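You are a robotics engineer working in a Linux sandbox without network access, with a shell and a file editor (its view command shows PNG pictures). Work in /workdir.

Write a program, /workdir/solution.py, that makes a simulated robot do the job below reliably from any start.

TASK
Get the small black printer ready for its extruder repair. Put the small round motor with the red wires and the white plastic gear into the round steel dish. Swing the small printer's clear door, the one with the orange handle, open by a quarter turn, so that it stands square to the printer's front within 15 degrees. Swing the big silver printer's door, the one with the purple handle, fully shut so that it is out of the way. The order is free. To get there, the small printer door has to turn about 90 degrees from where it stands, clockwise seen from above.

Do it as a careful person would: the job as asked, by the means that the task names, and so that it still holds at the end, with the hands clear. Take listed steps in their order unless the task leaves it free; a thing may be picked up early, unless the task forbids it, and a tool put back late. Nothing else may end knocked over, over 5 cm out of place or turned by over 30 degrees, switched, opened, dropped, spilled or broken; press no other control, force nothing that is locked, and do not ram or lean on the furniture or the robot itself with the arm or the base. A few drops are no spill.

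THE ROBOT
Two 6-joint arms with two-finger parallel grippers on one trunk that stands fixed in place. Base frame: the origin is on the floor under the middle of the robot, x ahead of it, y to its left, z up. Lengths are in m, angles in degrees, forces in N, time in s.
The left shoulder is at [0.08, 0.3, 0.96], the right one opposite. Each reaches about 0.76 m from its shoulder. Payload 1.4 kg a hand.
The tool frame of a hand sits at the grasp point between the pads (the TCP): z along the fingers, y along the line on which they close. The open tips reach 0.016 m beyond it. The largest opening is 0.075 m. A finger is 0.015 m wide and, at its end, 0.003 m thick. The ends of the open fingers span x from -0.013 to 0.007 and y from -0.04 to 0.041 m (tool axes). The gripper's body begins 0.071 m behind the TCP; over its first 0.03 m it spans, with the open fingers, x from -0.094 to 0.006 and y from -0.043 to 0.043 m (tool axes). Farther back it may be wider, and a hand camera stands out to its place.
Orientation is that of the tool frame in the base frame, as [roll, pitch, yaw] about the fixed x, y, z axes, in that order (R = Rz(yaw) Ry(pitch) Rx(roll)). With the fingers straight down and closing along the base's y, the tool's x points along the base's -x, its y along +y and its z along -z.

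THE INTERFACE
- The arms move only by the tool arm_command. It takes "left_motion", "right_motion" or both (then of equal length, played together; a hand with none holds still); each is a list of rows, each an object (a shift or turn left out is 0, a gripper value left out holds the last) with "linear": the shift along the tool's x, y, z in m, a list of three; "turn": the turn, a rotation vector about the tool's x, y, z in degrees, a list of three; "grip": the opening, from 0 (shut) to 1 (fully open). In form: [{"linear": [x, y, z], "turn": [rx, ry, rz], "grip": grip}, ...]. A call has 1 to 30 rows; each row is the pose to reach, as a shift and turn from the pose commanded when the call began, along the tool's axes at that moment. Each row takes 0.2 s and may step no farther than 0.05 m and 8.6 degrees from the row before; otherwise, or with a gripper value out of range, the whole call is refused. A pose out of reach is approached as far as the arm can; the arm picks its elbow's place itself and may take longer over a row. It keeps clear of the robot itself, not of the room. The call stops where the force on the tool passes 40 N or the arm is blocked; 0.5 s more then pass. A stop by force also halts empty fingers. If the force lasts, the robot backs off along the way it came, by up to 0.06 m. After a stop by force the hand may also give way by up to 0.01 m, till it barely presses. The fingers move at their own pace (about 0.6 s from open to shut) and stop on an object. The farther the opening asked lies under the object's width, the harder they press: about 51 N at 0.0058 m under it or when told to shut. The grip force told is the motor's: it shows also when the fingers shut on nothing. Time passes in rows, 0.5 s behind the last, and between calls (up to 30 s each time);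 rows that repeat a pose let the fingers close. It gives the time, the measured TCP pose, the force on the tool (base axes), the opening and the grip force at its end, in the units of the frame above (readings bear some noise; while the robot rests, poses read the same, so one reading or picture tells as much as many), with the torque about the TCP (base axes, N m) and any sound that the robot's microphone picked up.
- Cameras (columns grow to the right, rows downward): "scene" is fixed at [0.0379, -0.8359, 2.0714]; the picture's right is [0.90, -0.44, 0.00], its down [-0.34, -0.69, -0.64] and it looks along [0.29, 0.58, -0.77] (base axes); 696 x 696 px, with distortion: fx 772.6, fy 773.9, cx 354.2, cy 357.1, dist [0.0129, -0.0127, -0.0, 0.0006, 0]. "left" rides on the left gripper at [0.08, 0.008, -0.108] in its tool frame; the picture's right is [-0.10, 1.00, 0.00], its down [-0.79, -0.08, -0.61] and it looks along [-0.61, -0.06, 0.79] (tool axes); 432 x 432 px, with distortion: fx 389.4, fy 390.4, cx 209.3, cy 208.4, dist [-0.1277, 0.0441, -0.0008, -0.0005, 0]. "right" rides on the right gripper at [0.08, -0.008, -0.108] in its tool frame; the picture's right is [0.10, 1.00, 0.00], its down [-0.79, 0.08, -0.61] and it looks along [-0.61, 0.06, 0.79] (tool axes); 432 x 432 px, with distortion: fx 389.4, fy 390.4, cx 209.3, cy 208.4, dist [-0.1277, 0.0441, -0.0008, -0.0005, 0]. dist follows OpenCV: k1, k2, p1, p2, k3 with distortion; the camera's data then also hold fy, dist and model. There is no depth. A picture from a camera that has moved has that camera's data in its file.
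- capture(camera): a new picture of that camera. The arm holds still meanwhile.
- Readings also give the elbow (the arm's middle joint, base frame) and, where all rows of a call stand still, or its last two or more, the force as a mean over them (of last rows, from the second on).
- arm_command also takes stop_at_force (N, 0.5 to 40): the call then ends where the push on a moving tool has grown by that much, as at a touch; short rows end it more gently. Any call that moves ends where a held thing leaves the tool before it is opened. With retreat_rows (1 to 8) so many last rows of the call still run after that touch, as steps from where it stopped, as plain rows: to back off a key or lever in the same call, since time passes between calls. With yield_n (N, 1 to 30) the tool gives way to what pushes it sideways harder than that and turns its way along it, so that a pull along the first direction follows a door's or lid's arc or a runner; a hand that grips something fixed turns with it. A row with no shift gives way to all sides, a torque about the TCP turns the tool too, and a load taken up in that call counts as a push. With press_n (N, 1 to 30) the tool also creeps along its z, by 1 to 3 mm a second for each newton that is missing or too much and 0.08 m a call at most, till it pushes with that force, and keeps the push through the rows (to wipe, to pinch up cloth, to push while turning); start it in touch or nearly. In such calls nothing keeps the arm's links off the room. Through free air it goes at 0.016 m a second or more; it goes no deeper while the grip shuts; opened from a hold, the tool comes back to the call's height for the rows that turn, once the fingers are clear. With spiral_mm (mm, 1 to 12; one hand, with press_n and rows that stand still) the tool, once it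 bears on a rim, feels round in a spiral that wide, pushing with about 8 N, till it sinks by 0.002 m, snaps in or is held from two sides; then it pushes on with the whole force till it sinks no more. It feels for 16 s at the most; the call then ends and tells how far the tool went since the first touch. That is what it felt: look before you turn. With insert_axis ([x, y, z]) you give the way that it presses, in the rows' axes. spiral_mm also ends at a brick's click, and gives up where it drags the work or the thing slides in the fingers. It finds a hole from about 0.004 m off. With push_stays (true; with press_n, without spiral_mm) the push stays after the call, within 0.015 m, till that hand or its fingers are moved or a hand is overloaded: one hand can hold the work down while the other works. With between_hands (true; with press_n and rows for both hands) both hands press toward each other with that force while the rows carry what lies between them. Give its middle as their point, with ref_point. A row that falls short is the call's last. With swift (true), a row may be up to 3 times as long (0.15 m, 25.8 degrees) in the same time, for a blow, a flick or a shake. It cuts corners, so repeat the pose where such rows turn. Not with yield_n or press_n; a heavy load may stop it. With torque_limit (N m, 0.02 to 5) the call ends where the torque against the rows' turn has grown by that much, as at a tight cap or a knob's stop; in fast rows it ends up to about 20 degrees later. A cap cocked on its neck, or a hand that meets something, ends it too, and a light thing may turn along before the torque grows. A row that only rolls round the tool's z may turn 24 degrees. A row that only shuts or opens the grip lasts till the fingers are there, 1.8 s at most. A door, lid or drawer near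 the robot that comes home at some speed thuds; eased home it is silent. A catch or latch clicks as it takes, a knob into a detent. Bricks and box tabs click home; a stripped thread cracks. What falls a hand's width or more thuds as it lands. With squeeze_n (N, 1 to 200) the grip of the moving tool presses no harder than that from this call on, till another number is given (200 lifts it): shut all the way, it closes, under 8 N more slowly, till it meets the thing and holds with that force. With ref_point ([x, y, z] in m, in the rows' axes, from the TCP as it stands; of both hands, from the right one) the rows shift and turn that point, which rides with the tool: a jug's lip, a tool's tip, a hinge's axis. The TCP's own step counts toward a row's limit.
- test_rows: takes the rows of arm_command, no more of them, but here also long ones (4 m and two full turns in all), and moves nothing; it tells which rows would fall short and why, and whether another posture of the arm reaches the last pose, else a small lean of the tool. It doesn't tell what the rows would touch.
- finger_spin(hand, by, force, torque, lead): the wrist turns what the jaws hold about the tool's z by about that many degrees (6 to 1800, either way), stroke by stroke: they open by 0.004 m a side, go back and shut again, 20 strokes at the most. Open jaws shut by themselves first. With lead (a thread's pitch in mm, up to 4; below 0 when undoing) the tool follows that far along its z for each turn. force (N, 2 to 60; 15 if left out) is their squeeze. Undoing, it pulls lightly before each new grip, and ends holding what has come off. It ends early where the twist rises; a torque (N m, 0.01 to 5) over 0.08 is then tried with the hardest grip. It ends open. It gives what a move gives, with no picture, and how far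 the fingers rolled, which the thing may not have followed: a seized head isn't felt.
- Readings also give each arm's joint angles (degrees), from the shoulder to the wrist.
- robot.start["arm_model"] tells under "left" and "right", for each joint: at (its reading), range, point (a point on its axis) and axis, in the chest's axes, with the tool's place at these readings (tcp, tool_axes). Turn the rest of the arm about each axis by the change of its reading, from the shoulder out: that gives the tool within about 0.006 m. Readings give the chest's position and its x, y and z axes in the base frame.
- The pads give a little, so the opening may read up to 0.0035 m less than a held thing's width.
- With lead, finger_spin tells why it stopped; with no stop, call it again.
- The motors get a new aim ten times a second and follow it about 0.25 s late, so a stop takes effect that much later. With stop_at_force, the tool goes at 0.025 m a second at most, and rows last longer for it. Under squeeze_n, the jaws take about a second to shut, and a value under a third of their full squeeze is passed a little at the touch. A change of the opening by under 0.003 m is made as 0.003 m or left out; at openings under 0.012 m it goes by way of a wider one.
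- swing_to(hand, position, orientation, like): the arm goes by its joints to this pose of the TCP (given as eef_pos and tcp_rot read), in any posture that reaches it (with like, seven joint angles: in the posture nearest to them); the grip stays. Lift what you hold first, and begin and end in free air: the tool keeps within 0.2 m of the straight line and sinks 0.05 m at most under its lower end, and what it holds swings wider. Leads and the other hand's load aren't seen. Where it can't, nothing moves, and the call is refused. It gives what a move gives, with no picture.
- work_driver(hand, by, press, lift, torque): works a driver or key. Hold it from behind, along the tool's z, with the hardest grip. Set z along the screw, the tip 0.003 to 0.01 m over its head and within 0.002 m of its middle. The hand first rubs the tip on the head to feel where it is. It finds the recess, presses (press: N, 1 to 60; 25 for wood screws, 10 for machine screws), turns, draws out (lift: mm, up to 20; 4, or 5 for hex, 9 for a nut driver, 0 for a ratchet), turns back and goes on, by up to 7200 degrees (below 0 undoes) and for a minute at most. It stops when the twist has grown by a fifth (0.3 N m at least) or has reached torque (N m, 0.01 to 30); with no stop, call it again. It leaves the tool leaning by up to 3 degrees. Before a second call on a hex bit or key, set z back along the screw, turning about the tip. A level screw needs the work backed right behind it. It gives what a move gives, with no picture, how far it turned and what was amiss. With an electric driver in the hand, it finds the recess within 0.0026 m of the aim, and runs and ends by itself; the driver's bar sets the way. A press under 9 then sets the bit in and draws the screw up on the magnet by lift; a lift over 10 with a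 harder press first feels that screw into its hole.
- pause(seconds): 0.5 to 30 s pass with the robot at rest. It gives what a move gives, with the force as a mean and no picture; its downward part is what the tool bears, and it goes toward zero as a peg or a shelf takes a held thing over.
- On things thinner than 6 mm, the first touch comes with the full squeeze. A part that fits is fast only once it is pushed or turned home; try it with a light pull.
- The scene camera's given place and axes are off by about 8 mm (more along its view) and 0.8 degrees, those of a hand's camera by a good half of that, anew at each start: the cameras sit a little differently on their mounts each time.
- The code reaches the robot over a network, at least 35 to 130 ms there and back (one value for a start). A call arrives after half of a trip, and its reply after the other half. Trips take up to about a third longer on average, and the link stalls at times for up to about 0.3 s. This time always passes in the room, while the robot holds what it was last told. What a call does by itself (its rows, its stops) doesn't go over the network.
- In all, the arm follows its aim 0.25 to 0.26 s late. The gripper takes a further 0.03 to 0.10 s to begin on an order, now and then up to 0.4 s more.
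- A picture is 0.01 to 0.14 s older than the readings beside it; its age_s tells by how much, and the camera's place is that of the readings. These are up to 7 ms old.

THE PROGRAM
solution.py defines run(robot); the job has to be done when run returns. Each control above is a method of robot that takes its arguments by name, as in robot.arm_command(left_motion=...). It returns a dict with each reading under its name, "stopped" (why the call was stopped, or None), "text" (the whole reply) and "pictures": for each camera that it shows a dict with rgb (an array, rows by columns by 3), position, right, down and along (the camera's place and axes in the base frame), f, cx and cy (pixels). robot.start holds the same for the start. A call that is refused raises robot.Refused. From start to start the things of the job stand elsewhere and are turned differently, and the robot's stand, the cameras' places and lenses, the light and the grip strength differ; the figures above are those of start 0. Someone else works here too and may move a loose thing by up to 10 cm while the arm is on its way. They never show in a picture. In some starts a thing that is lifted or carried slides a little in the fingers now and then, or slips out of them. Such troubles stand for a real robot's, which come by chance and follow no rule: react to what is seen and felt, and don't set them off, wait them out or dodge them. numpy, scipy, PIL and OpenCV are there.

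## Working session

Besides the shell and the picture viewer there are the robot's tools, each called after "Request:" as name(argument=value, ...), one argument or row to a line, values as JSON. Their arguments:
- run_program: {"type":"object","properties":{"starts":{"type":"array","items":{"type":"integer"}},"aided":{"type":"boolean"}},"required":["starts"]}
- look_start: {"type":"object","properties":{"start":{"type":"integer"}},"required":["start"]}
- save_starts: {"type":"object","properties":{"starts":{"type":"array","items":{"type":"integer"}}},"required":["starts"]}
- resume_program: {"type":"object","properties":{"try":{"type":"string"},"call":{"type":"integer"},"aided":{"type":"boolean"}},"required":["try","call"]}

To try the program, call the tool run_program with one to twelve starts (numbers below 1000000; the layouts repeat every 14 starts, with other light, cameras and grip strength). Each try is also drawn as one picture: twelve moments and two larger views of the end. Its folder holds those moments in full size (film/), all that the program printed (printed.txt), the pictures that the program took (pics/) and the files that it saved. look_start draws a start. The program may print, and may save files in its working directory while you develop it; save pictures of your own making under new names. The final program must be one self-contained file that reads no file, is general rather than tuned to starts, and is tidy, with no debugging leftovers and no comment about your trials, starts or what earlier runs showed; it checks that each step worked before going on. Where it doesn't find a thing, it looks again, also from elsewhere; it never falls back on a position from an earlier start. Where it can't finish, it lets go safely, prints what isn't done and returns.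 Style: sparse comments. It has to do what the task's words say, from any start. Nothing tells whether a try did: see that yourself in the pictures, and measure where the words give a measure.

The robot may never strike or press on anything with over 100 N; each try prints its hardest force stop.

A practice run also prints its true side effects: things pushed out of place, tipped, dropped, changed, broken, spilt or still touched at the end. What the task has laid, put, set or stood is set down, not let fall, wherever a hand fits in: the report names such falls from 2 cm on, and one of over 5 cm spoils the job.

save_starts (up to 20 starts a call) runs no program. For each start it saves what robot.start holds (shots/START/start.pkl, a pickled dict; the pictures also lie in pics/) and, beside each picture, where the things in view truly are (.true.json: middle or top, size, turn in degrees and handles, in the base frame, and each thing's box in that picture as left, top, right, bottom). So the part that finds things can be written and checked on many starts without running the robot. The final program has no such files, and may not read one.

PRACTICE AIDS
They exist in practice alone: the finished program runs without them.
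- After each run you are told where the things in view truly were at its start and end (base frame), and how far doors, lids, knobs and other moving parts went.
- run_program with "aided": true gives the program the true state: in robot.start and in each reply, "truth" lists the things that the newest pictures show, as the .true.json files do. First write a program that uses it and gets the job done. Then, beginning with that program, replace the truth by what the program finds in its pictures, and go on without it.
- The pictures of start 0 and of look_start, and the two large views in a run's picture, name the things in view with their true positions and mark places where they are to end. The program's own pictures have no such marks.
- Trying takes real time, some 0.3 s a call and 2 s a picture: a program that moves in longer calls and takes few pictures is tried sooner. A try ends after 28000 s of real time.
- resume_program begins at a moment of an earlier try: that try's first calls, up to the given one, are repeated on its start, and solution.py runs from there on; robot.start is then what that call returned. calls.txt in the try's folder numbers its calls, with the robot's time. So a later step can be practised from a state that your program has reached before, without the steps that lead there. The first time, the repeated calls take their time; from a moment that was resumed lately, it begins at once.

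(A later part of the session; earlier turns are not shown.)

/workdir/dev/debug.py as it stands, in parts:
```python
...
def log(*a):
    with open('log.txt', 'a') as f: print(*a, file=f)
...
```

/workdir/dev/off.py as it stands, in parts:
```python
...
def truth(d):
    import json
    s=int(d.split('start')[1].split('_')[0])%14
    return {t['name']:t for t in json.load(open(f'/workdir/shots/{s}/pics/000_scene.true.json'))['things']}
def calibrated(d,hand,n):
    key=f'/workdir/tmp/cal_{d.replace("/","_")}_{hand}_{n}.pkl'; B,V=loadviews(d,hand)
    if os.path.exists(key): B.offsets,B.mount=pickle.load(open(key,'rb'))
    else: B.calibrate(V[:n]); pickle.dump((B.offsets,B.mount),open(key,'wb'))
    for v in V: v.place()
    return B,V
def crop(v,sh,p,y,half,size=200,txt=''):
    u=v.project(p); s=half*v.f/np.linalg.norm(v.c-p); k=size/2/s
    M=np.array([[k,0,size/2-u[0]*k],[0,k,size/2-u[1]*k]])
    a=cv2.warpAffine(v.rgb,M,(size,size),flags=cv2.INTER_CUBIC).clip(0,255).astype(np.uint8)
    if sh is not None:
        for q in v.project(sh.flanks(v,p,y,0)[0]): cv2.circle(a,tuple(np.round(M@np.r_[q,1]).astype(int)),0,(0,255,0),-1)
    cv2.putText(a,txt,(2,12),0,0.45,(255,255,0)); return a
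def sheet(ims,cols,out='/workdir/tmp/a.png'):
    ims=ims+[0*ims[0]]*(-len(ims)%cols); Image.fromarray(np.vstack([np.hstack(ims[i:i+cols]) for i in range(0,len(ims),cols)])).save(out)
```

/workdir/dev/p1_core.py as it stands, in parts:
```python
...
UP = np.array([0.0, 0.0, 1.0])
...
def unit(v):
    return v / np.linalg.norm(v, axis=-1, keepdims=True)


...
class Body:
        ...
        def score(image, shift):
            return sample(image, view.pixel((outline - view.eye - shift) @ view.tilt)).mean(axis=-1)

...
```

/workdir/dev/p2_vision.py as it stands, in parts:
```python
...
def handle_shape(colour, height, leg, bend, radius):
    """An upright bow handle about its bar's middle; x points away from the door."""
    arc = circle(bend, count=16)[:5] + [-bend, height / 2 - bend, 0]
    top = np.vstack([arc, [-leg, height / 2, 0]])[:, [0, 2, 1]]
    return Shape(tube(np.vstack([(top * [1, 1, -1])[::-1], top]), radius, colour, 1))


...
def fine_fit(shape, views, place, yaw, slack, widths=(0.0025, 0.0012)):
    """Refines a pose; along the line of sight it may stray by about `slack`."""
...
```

```bash
cd /workdir && cat > dev/show.sh <<'E'
#!/bin/sh
# compact log: show.sh rundir [from] [to]
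sed -e 's/array(//g; s/np.float64//g; s/  */ /g' /workdir/runs/$1/log.txt | sed -n "${2:-1},${3:-\$}p" | cut -c1-${W:-200}
E
chmod +x dev/show.sh; dev/show.sh 007_start10 13 | grep -v '\] l t'; dev/show.sh 007_start8 13
```

```text
calib [-0. 0.1 0.4 -3.1 -1.3 -0.6] [-0.7 2.4 5. ] 135
level 0.7481013384840387 [([351.7, 214.2, 749.5]), (0.61)), ([353.2, 209.8, 749.8]), (0.64)), ([355.8, 208.2, 749.1]), (0.72)), ([358.1, 206.9, 747.2]), (0.61)), ([358. , 206. , 745.1]), (0.55))]
dish [([351.7, 214.2, 749.4]), 4, (0.61)), ([353.2, 209.8, 749.9]), 8, (0.63)), ([355.8, 208.1, 749.1]), 1, (0.72)), ([357.8, 206.8, 747.9]), 5, (0.61)), ([357.7, 206.7, 747.1]), -1, (0.55))]
glue stick [([424.9, 424.3, 748.9]), 5, (0.93)), ([424.5, 420.3, 751. ]), 8, (0.96))]
motor [([465.9, 174.4, 750.4]), 144, (0.58)), ([466.8, 170. , 749. ]), 144, (0.47)), ([468.7, 168.6, 752. ]), 145, (0.64)), ([469.3, 166.4, 754.2]), 145, (0.72)), ([470.5, 168.3, 753.5]), 145, (0.67))
gear [([376.7, 353.2, 760.1]), 126, (0.93)), ([376.7, 352.1, 761.8]), 126, (0.92)), ([376.3, 348.3, 761.8]), 125, (0.94))]
grasp motor 0.0 -15 90
 [16] cap 6 left
recheck motor ([471. , 171.5, 752.8]), 145, (0.68))
 [18] cap 7 left
recheck motor ([470.9, 172.4, 751.1]), 146, (0.65))
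miss [-1.2 0.6 -1.4]
spots [(7, -115), (7, -95), (8, -75), (8, -55), (9, -35), (9, -15), (8, 5), (8, 25), (8, 45), (7, 65), (7, 85)]
 [26] cap 8 left
recheck dish ([355.1, 210.8, 747. ]), -8, (0.63))
spots [(9, -15)]
miss [-0.4 -0.3 5.1]
 [33] cap 9 left
 [35] cap 10 left
{'small round motor': ([0.344, 0.21, 0.771], 141.0, 0), 'steel parts dish': ([0.346, 0.214, 0.766], -139.0, 0), 'white gear': ([0.362, 0.364, 0.757], 127.0, 22)}
grasp gear 0.4 -55 90
 [40] cap 11 left
recheck gear ([379.4, 353.5, 761.9]), 126, (0.89))
 [42] cap 12 left
recheck gear ([378.9, 354.3, 761.1]), 127, (0.82))
miss [-1.6 0.4 -0.4]
spots [(-4, -115), (-4, -95), (-2, -75), (-3, -55), (-3, -35), (-3, -15), (-4, 5), (-4, 25), (-6, 45), (-5, 65), (-4, 85)]
 [50] cap 13 left
recheck dish ([354.8, 209.1, 747.1]), 2, (0.48))
spots [(-2, -75)]
miss [-0. -0. 6.7]
 [57] cap 14 left
 [59] cap 15 left
{'small round motor': ([0.343, 0.212, 0.771], 142.0, 0), 'steel parts dish': ([0.346, 0.214, 0.766], -138.0, 0), 'white gear': ([0.346, 0.193, 0.768], 95.0, 35)}
real time 71
calib [ 0. 0.3 0. 1.8 -1.1 0.3] [-4.8 -3. 2. ] 110
level 0.7497680745292052 [([310. , 237.2, 755.5]), (0.52)), ([309.5, 236.8, 754.3]), (0.62)), ([310.6, 232.1, 754.7]), (0.69)), ([312.3, 232.3, 751.2]), (0.72)), ([314. , 231. , 747.4]), (0.4))]
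dish [([310. , 237.1, 755.1]), 7, (0.52)), ([309.5, 236.8, 754.2]), 3, (0.62)), ([310.6, 232.1, 754.8]), 5, (0.68)), ([312.2, 232.4, 751.7]), -1, (0.71)), ([314.2, 232.2, 752. ]), 6, (0.39))]
glue stick [([405.8, 423. , 754.2]), 8, (0.91)), ([404.4, 418.9, 755. ]), 5, (0.96))]
motor [([414.5, 81.9, 755.4]), 92, (0.72)), ([415.3, 79.1, 758.6]), 92, (0.71)), ([416.7, 82.5, 758.3]), 92, (0.71))]
gear [([218.3, 332.6, 765.6]), 116, (0.76)), ([217.9, 332.3, 765.8]), 113, (0.88)), ([218.2, 327.6, 766.7]), 115, (0.89))]
grasp motor 0.1 -68 90
 [14] l t29.9 n3 at [414. 83. 906.4] lag [ 0.3 -0.7 2.2] [-0.5 -0.1 -0. ] yaw -68 dn 90 F [-8. 6.2 -2.8] gap 56.0 
 [15] l t31.1 n3 at [414.7 81.7 851.7] lag [ 1. -2. 7.] [-0.6 -0.2 -0. ] yaw -68 dn 90 F [-3.9 2.5 1.1] gap 56.0 
 [16] cap 6 left
recheck motor ([419.7, 80.9, 756.6]), 93, (0.76))
 [17] l t32.3 n2 at [419.3 80.6 804.4] lag [ 1.4 -4.2 6. ] [-0.6 -0.4 0.1] yaw -68 dn 90 F [-0.3 -0.6 2.3] gap 56.0 
 [18] cap 7 left
recheck motor ([420.5, 82.1, 754.9]), 93, (0.75))
 [19] l t33.6 n2 at [419.4 84.6 786.2] lag [ 1.1 -3.5 5.3] [-0.6 -0.3 0.2] yaw -68 dn 90 F [ 2.3 -1.3 1.4] gap 56.0 
 [20] l t34.4 n1 at [419.7 83.7 775.7] lag [ 0.9 -3.7 6. ] [-0.5 -0.1 0.2] yaw -68 dn 90 F [-4. 1.9 1.9] gap 56.0 
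miss [-0.1 -0.2 0.7]
 [21] l t36.2 n2 at [420.7 85.7 774.3] lag [ 1.9 -1.7 4.7] [-0.3 -0.5 0.2] yaw -68 dn 90 F [-0.3 0. 1.6] gap 34.8 
spots [(9, -108), (9, -88), (10, -68), (9, -48), (9, -28), (8, -8), (8, 12), (8, 32), (7, 52), (7, 72)]
 [23] l t37.8 n4 at [418.2 86.9 806.1] lag [ -2.5 1.2 -10.3] [0.5 0.7 0.2] yaw -68 dn 90 F [ 1.3 -1.2 -3. ] gap 34.8 
 [24] l t38.6 n1 at [417.3 87.2 814.3] lag [ -3.4 1.5 -12.4] [0.7 1. 0.1] yaw -68 dn 90 F [ 4.6 -3. -4. ] gap 34.8 
 [25] l t41.7 n8 at [320.1 242.4 825.9] lag [-0.3 -3.7 -2.5] [ 0.4 0.5 -0. ] yaw -68 dn 90 F [ 0.2 -0.4 0.6] gap 0.0 stopped in row 8 (left hand): the held thing left the tool; the commanded pose is n
SETBACK the left arm was stopped: stopped in row 8 (left hand): the held thing left the tool; the commanded pose is now the measured one
 [26] l t43.1 n2 at [320.2 242.4 825.9] lag [0.1 0. 0. ] [-0.1 -0. 0. ] yaw -68 dn 90 F [ 0.4 -0.2 -0.4] gap 60.3 
 [27] l t44.1 n2 at [318.6 243.5 901.5] lag [-1.6 1. -3.1] [ 0.4 0.8 -0.1] yaw -68 dn 90 F [ 1.2 0. -3.1] gap 60.3 
 [28] l t47.7 n15 at [262.6 260.8 938.1] lag [ 2.7 0.8 -1.8] [ 0.4 -0.3 -0.4] yaw 30 dn 110 F [ 3.6 0.5 -0.3] gap 75.1 
 [29] cap 8 left
find motor None
 [30] l t51.5 n11 at [300. 221. 938.9] lag [ 0. 1.1 -1.2] [-0.1 0.6 0.5] yaw -40 dn 90 F [ 1.7 -0.6 0.8] gap 75.1 
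 [31] cap 9 left
find motor None
 [32] l t55.9 n12 at [262.8 301.6 977.5] lag [ 2.8 1.6 -2.4] [ 0.5 -0.3 -0.4] yaw 40 dn 100 F [ 2.9 -0.7 0.9] gap 75.1 
 [33] cap 10 left
find motor None
 [34] l t59.1 n9 at [260.3 378.2 978.7] lag [ 0.3 -1.8 -1.4] [-0.5 0.3 0.2] yaw -20 dn 100 F [ 0.7 -0.5 -1.7] gap 75.1 
 [35] cap 11 left
find motor None
 [36] l t61.4 n4 at [357.1 303.4 980. ] lag [-3. 3.5 0. ] [ 0.2 0.1 -0.2] yaw 0 dn 90 F [-1.2 0.8 0. ] gap 75.1 
 [37] cap 12 left
find motor None
 [38] l t64.1 n9 at [377.4 180.9 942. ] lag [-2.6 0.9 2. ] [-0.1 0.2 0.7] yaw -60 dn 90 F [-1.9 2. -0.7] gap 75.1 
 [39] cap 13 left
find motor None
 [40] l t67.3 n8 at [379.7 140. 980.7] lag [-0.3 0. 0.7] [-0.1 -0.3 -0.4] yaw -5 dn 90 F [-7.8 2.6 -3. ] gap 75.1 
 [41] cap 14 left
find motor None
 [42] l t71.3 n10 at [262.4 383.5 978.8] lag [ 2.4 3.5 -1.2] [0.3 0.2 0. ] yaw 60 dn 100 F [ 1.6 0.1 -0.5] gap 75.1 
 [43] cap 15 left
find motor None
 [44] l t75.6 n14 at [340.9 99.9 941.1] lag [ 0.9 -0. 1.2] [-0.7 -0.2 0.5] yaw -35 dn 90 F [-0.9 0.3 0. ] gap 75.1 
 [45] cap 16 left
find motor None
 [46] l t79.3 n10 at [259.7 418.6 980.8] lag [-0.3 -1.4 0.8] [ 0.1 -0.4 0.1] yaw 30 dn 100 F [-4.9 -4.1 -2.2] gap 75.1 
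 [47] cap 17 left
find motor None
 [48] l t81.7 n5 at [258.4 459.1 942.5] lag [-1.6 -0.9 2.4] [-0.2 -0.1 0.5] yaw 0 dn 110 F [2.7 2. 0.7] gap 75.1 
 [49] cap 18 left
find motor None
 [50] l t84.3 n5 at [357. 420.5 958.2] lag [-3. 0.5 -1.9] [-0. 0.6 0.1] yaw 20 dn 90 F [-3.1 0.3 -1.3] gap 75.1 
 [51] cap 19 left
find motor None
SETBACK the motor is not to be seen
 [52] l t86.3 n2 at [359. 420.9 958.7] lag [-1. 0.9 -1.3] [0. 0.1 0.1] yaw 20 dn 90 F [0.1 0.5 1. ] gap 60.0 
 [53] l t87.9 n5 at [262.7 459.6 940.2] lag [ 2.8 -0.4 0.2] [-0. -0.4 0.4] yaw 0 dn 110 F [5.2 2.3 0.8] gap 75.1 
 [54] cap 20 left
find motor None
 [55] l t90.6 n5 at [261.2 420.8 978.6] lag [ 1.2 0.8 -1.4] [ 0.2 0.3 -0.6] yaw 30 dn 100 F [3.8 1.2 1.2] gap 75.1 
 [56] cap 21 left
find motor None
 [57] l t93.1 n5 at [260.6 380.2 980. ] lag [ 0.6 0.2 -0.1] [-0.4 0.7 -0.5] yaw 60 dn 100 F [ 0.1 -0.7 -1.5] gap 75.1 
 [58] cap 22 left
find motor None
 [59] l t97.1 n12 at [260.5 379.3 979.6] lag [ 0.4 -0.7 -0.5] [-0.7 0.4 0.7] yaw -20 dn 100 F [2.9 0.9 2.2] gap 75.1 
 [60] cap 23 left
find motor None
 [61] l t100.1 n9 at [259.3 302.2 980.3] lag [-0.8 2.2 0.2] [0.2 0.5 0.1] yaw 40 dn 100 F [4.3 1.6 1.7] gap 75.1 
 [62] cap 24 left
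find motor None
 [63] l t102.7 n4 at [356.9 418.1 961.2] lag [-3.1 -1.9 1.2] [-0.2 -0.2 0.4] yaw 20 dn 90 F [-2.1 -0.7 0.7] gap 75.1 
 [64] cap 25 left
find motor None
 [65] l t104.6 n5 at [260.3 260.1 939.5] lag [ 0.4 0.1 -0.5] [ 0.1 0.1 -0.2] yaw 30 dn 110 F [4. 1.4 0.6] gap 75.1 
 [66] cap 26 left
find motor None
 [67] l t107.4 n6 at [356.9 299.2 980.7] lag [-3.1 -0.8 0.6] [-0.2 0.4 0.5] yaw 0 dn 90 F [-6.4 -0.3 -2.9] gap 75.1 
 [68] cap 27 left
find motor None
 [69] l t109.5 n6 at [300.3 219.2 939. ] lag [ 0.2 -0.8 -1.1] [-0.2 0.5 0.5] yaw -40 dn 90 F [ 6.1 -1.5 2.3] gap 75.1 
 [70] cap 28 left
find motor None
 [71] l t112.7 n6 at [380.9 141.3 981.5] lag [0.9 1.3 1.5] [-0.2 -0.4 -0. ] yaw -5 dn 90 F [-6.6 4.1 -3.2] gap 75.1 
 [72] cap 29 left
find motor None
 [73] l t116.2 n8 at [380.4 181.2 937.4] lag [ 0.4 1.2 -2.7] [0.3 0.7 0.5] yaw -60 dn 90 F [ 6.9 -3.6 1.6] gap 75.1 
 [74] cap 30 left
find motor None
 [75] l t119.0 n4 at [341.1 101.2 941.9] lag [1.1 1.3 1.9] [-0.2 -0.1 -0.3] yaw -35 dn 90 F [-5.4 4.8 -2.6] gap 75.1 
 [76] cap 31 left
find motor None
SETBACK the motor is not to be seen
 [77] l t121.6 n2 at [341.2 100.8 942.4] lag [1.2 0.9 2.4] [-0.1 -0. -0. ] yaw -35 dn 90 F [-0.3 1.2 -0.3] gap 60.0 
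 [78] cap 32 left
 [79] l t123.3 n5 at [293.6 240.3 863.6] lag [ 0.7 2.8 -0.9] [0.3 0.6 0.2] yaw -15 dn 90 F [ 5. -1.8 0. ] gap 75.1 
 [80] cap 33 left
{'small round motor': ([0.405, 0.187, 0.781], 105.0, 90), 'steel parts dish': ([0.322, 0.238, 0.766], 157.0, 0), 'white gear': ([0.223, 0.344, 0.757], 115.0, 22)}
 [81] l t124.4 n2 at [291. 242.1 900.6] lag [-2.6 1.8 -4. ] [0.4 0.6 0.2] yaw -15 dn 90 F [ 3.1 -1. -2. ] gap 75.1 
grasp gear 0.6 -65 90
 [83] l t126.7 n8 at [219.9 329.3 905.7] lag [ 2.5 -0.1 1.3] [ 0.1 -0.2 0.3] yaw -65 dn 90 F [ 1.4 -1.9 1.2] gap 44.9 
 [84] l t127.9 n3 at [219.7 330.7 847.1] lag [2.3 1.3 3.3] [ 0.2 -0.4 0.4] yaw -65 dn 90 F [ 0.9 -1.3 2.4] gap 44.9 
 [85] cap 34 left
recheck gear ([217.6, 333.4, 766.6]), 114, (0.84))
 [86] l t129.1 n2 at [215.5 334.2 803.1] lag [1.2 0.1 2.4] [ 0.2 -0.4 0.4] yaw -65 dn 90 F [ 0.3 -1.3 2.8] gap 44.9 
 [87] cap 35 left
recheck gear ([217.7, 333.4, 766.2]), 115, (0.82))
 [88] l t130.3 n2 at [218. 335.1 785.3] lag [2.3 0.1 1.8] [ 0.2 -0.4 0.4] yaw -65 dn 90 F [-0.2 -1.3 2.7] gap 44.9 
 [89] l t131.1 n1 at [214.9 335.2 774.6] lag [0.3 0.1 2.4] [ 0.3 -0.1 0.2] yaw -65 dn 90 F [-1.2 -0.1 3.3] gap 44.9 
miss [-2. 0. 0.6]
 [90] l t133.5 n2 at [214.7 334.5 773. ] lag [ 0.2 -0.6 0.8] [ 0. -0.1 0.4] yaw -65 dn 90 F [0.3 0.5 1.4] gap 23.5 
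spots [(16, -105), (17, -85), (17, -65), (17, -45), (16, -25), (16, -5), (15, 15), (15, 35), (15, 55), (14, 75)]
 [92] l t134.8 n3 at [211.6 334.9 812.8] lag [-3.1 0.4 -2.2] [0.1 0.3 0.3] yaw -65 dn 90 F [ 1.6 -1.2 -3.1] gap 23.5 
 [93] l t136.6 n6 at [308.6 241.6 818.3] lag [0.2 1.6 1.2] [-0.2 -0.6 0. ] yaw -65 dn 90 F [-5.2 2.9 1.2] gap 23.5 
 [94] cap 36 left
recheck dish ([312.2, 233.3, 749.5]), -4, (0.56))
spots [(17, -65)]
 [95] l t137.8 n2 at [307.9 241. 803.1] lag [2.9 1.2 3.3] [-0.3 -0.5 0. ] yaw -65 dn 90 F [-1.9 0.7 1.9] gap 23.5 
 [96] l t138.8 n2 at [305.2 240.8 786.9] lag [2.8 0.6 3.2] [-0.2 -0.4 0. ] yaw -65 dn 90 F [-2.1 1.9 1.9] gap 23.5 
 [97] l t139.6 n1 at [305.3 240.5 782.2] lag [ 2.8 -0.2 8.4] [-0.2 -0.5 0. ] yaw -65 dn 90 F [-1.4 -0.1 8.7] gap 23.5 
miss [ 0.1 -0.8 5.2]
 [98] l t141.2 n2 at [304.6 241.3 782.8] lag [2.1 0.6 9. ] [-0.2 -0.2 0.1] yaw -65 dn 90 F [-1.4 1. 0.8] gap 35.7 
 [99] l t142.6 n4 at [301.5 243.5 819.3] lag [-3.1 2.2 -3.7] [0.2 0.7 0.2] yaw -65 dn 90 F [-0.8 -1.6 -2.4] gap 35.7 
 [100] l t143.8 n3 at [299.9 244.1 900.3] lag [-1.6 0.6 -4.3] [0.2 0.6 0.1] yaw -65 dn 90 F [ 2.2 -1.1 -2.3] gap 35.7 
 [101] cap 37 left
 [102] l t146.1 n8 at [294. 236.5 866.4] lag [ 1.1 -2. 2. ] [ 0. -0.4 -0.3] yaw -15 dn 90 F [-2.5 1.5 1.6] gap 74.5 
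 [103] cap 38 left
{'small round motor': ([0.405, 0.187, 0.781], 105.0, 90), 'steel parts dish': ([0.322, 0.238, 0.766], 157.0, 0), 'white gear': ([0.31, 0.252, 0.768], 107.0, 27)}
 [104] l t147.2 n2 at [291.6 236.6 900.8] lag [-2.4 0. -3.8] [ 0.3 0.6 -0. ] yaw -15 dn 90 F [-0.1 0.3 -3.1] gap 74.5 
real time 163
```

View /workdir/runs/007_start8/film.png

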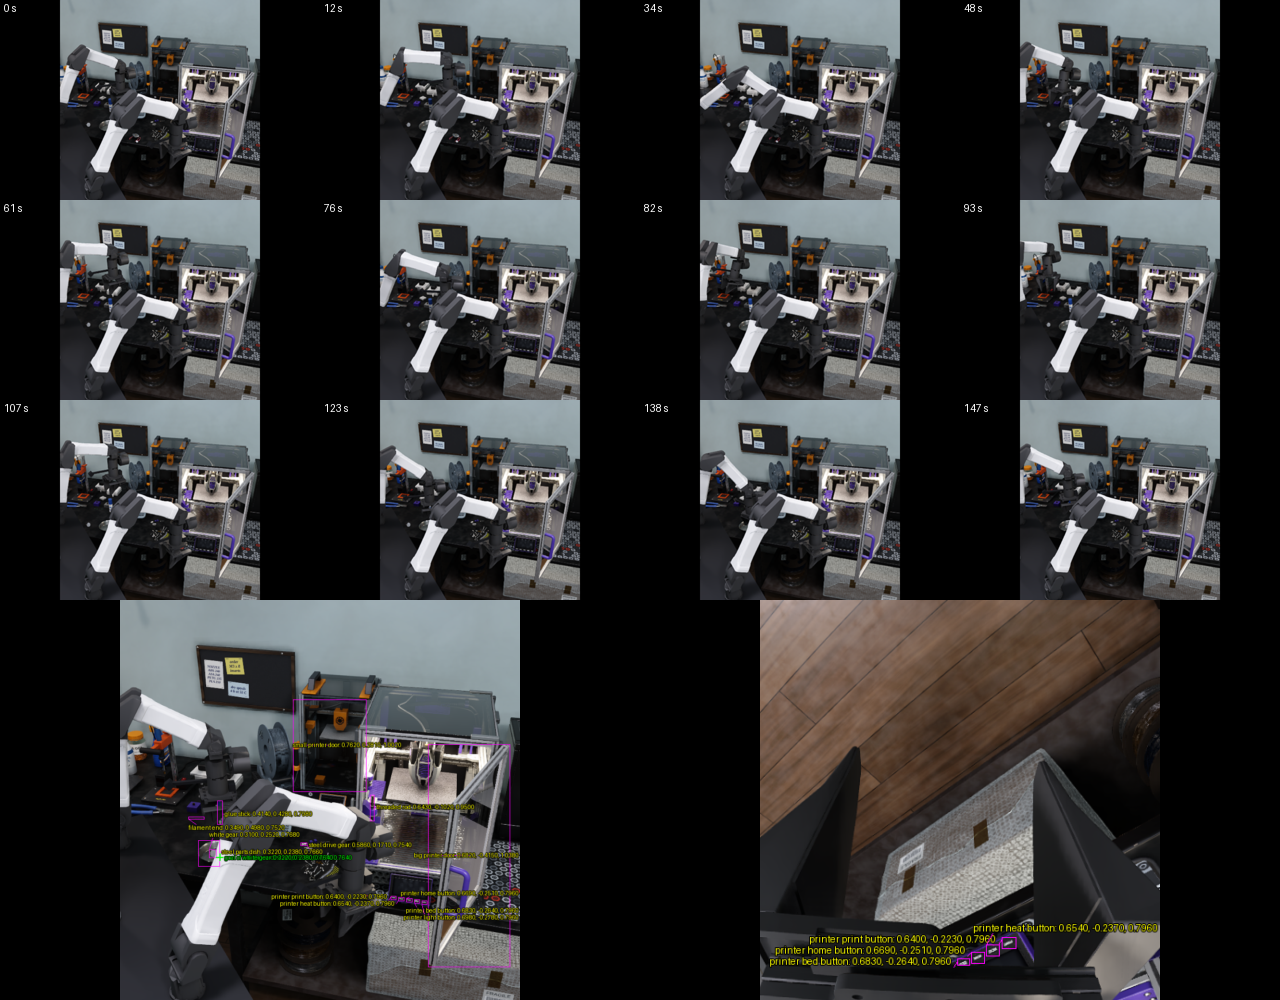

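```bash
cd /workdir && cat > tmp/v1.py <<'E'
exec(open('/workdir/dev/off.py').read())
B,V=calibrated('runs/007_start8','left',6); ims=[]
for k in (9,10,12,13,14,33,36):
    ims.append(crop(V[k],None,np.array([0.398,0.18,0.77]),0,0.06,340,str(k)))
ims.append(crop(V[38],None,np.array([0.312,0.233,0.76]),0,0.065,340))
B,V=calibrated('runs/007_start10','left',6)
for k in (8,9,10,13,14,15): ims.append(crop(V[k],None,np.array([0.355,0.21,0.76]),0,0.065,340,str(k)))
sheet(ims,5)
E
python3 tmp/v1.py
```

```text
(no output)
```

View /workdir/tmp/a.png

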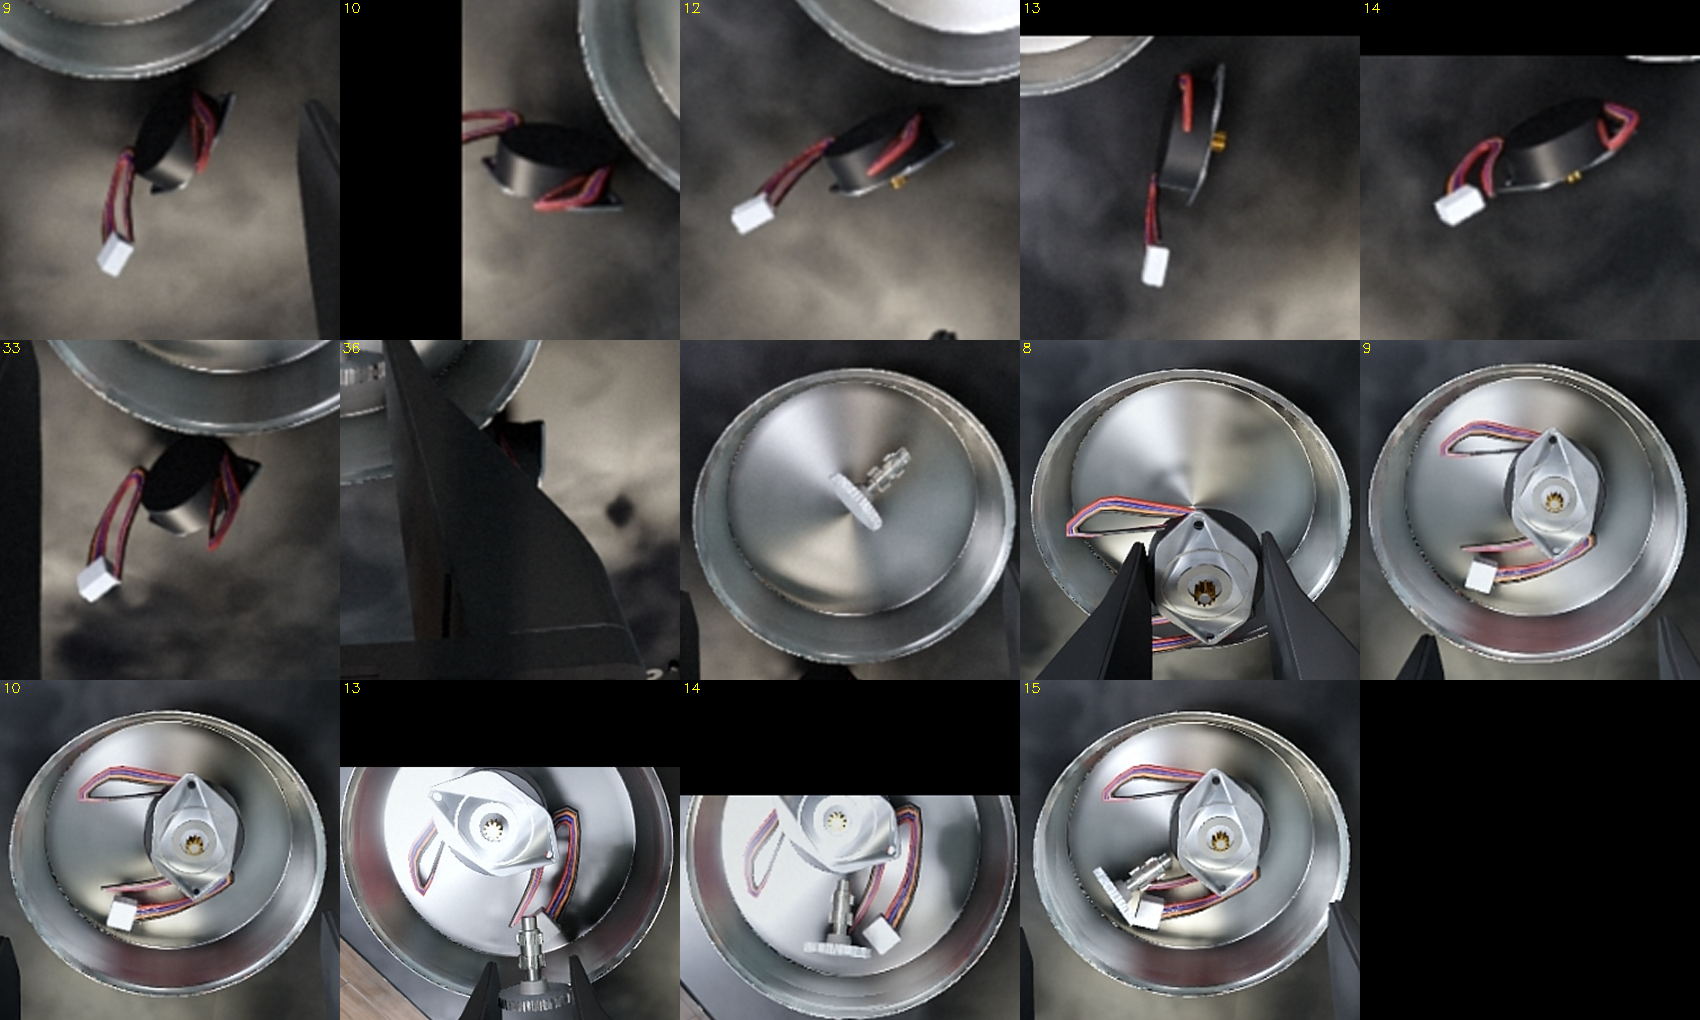

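```bash
cd /workdir
cat > tmp/h2.py <<'E'
exec(open('/workdir/dev/off.py').read())
ims=[]
for hand,name,col,ks,yaw,x0 in (('left','small printer door','orange',(10,11,12,13,14,15),-135,(0.088,0.03,0.011,0.005)),('right','big printer door','purple',(1,2,3,4,5,6),-65,(0.11,0.04,0.012,0.0058))):
    D=[]
    for s in (11,7,12,9):
        d=f'runs/005_start{s}'; B,V=calibrated(d,hand,16); h=np.array(truth(d)[name]['handles'][0]); V=[V[k] for k in ks]
        sh=handle_shape(col,*x0); P=[]
        for v in V:
            ray=unit(h-v.c); a=unit(np.cross(ray,UP)); b=np.cross(ray,a); g=np.mgrid[-24:25:3,-24:25:3].reshape(2,-1).T/1000@np.array([a,b])
            p=h+g[sh.score(v,h,yaw,0.003,g).argmax()]; P.append(fine_fit(sh,[v],p,yaw,0.1))
        print(s,hand,*[f'{(p-h)*1000} {y:.0f} {sc:.2f} r{np.linalg.norm(p-v.c):.2f}|' for (p,y,sc),v in zip(P,V)])
        D+=[(v,p,y) for (p,y,sc),v in zip(P,V)]
        if s in (11,9): ims+=[crop(v,sh,p,y,0.075,290) for (p,y,sc),v in zip(P,V)]
    for x in (x0,np.add(x0,[0,0.006,0,0]),np.add(x0,[0,-0.006,0,0]),np.add(x0,[0,0,0.003,0]),np.add(x0,[0,0,-0.003,0]),np.add(x0,[0,0,0,0.0005]),np.add(x0,[0,0,0,-0.0005])):
        sh=handle_shape(col,*x); R=[fine_fit(sh,[v],p,y,0.1) for v,p,y in D]; print(np.array(x)*1000,round(np.mean([r[2] for r in R]),3),np.array([np.median([r[1] for r in R[k::6]]) for k in range(6)]))
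sheet(ims,6)
E
python3 tmp/h2.py
```

```text
11 left [ 8.4 -7.3 -9.7] -123 0.90 r0.53| [-0.8 -2.9 -6.2] -127 0.62 r0.52| [ 6.5 -5.3 -9.2] -131 0.88 r0.47| [11.6 -6.2 -6.8] -129 0.92 r0.34| [16.8 -5.3 -3.6] -131 0.82 r0.27| [24.  -6.4  1.5] -132 0.78 r0.21|
7 left [ -6.7  -1.7 -13.6] -129 0.66 r0.52| [-13.2   8.5 -12.6] -144 0.68 r0.52| [ -6.3  -1.5 -13.7] -129 0.84 r0.45| [ -4.    0.1 -11.6] -129 0.93 r0.32| [-3.8  0.3 -8.8] -132 0.86 r0.25| [-3.1 -0.2 -8.7] -133 0.86 r0.18|
12 left [ 3.3 -7.5 -0.4] -126 0.88 r0.51| [-3.  -8.4  0. ] -129 0.80 r0.49| [ 7.  -6.1 -1. ] -126 0.83 r0.47| [ 4.  -7.1  0.9] -127 0.89 r0.33| [ 3.5 -5.   2.2] -133 0.78 r0.25| [ 7.8 -9.3  3.6] -132 0.74 r0.18|
9 left [  2.7  -5.4 -11.2] -127 0.91 r0.44| [  7.9  -3.4 -11.1] -121 0.61 r0.45| [  3.5  -5.  -11.3] -132 0.92 r0.39| [  6.5  -3.  -11.3] -128 0.91 r0.33| [  8.6  -3.  -10.2] -133 0.85 r0.26| [20.9 -4.5 -1.1] -131 0.81 r0.20|
[88. 30. 11.  5.] 0.821 [-126.9 -128.  -129.9 -128.5 -132.3 -131.9]
[88. 36. 11.  5.] 0.804 [-137.6 -137.4 -136.  -139.  -137.5 -133.7]
[88. 24. 11.  5.] 0.821 [-127.2 -131.3 -123.3 -120.7 -130.5 -129.6]
[88. 30. 14.  5.] 0.819 [-139.1 -142.3 -133.8 -133.8 -134.3 -135.4]
[88. 30.  8.  5.] 0.806 [-124.6 -123.8 -127.5 -126.2 -130.5 -128.5]
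[88.  30.  11.   5.5] 0.808 [-127.  -130.2 -129.7 -129.  -131.4 -130.7]
[88.  30.  11.   4.5] 0.801 [-126.7 -131.9 -130.2 -127.7 -132.6 -132.4]
11 right [4.8 6.7 0.1] -46 0.56 r0.42| [24.2  8.1 -4.7] -40 0.82 r0.44| [ 2.4  2.6 -4.2] -101 0.81 r0.46| [ 3.2  2.3 -3.8] -86 0.81 r0.34| [12.5  8.9  7.8] -62 0.79 r0.25| [14.2  7.2 -0.9] -65 0.88 r0.21|
7 right [ 6.2 -2.7 -1.3] -54 0.23 r0.44| [ 28.6  41.2 -16.3] -17 0.05 r0.44| [17.6  0.5 -4.7] -34 0.66 r0.45| [22.5  4.4 -3.3] -40 0.79 r0.45| [14.6  2.4 18.9] -59 0.65 r0.25| [15.8 -0.3  2.3] -64 0.85 r0.21|
12 right [16.7 -7.1 -3.9] -43 0.80 r0.42| [21.9 -4.5 -3.9] -22 0.84 r0.44| [-11.6 -16.7  -3.9] -98 0.85 r0.46| [ -2.3 -10.3  -3.3] -83 0.84 r0.32| [ 6.3 -6.4 -2.1] -67 0.86 r0.22| [ 5.7 -6.5 -1.9] -66 0.85 r0.18|
9 right [13.9 -3.1 -3.4] -54 0.67 r0.37| [5.5 2.6 1.5] -40 0.80 r0.35| [6.6 5.4 1.9] -36 0.82 r0.39| [7.3 6.  1.9] -34 0.81 r0.39| [ 3.1 -1.8  6.4] -60 0.80 r0.25| [-2.9  0.9  2.4] -65 0.87 r0.18|
[110.   40.   12.    5.8] 0.745 [-44.1 -30.2 -68.1 -62.3 -60.  -65.3]
[110.   46.   12.    5.8] 0.712 [-41.6 -23.6 -65.6 -58.6 -60.6 -65.3]
[110.   34.   12.    5.8] 0.772 [-51.2 -41.3 -76.  -63.5 -60.1 -63.2]
[110.   40.   15.    5.8] 0.733 [-45.  -28.1 -71.7 -64.4 -61.5 -65.8]
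[110.   40.    9.    5.8] 0.738 [-44.1 -31.  -66.3 -47.6 -62.2 -62.6]
[110.   40.   12.    6.3] 0.728 [-46.6 -27.9 -68.7 -46.5 -59.1 -60.5]
[110.   40.   12.    5.3] 0.72 [-44.  -31.9 -68.5 -64.3 -63.  -68.7]
```

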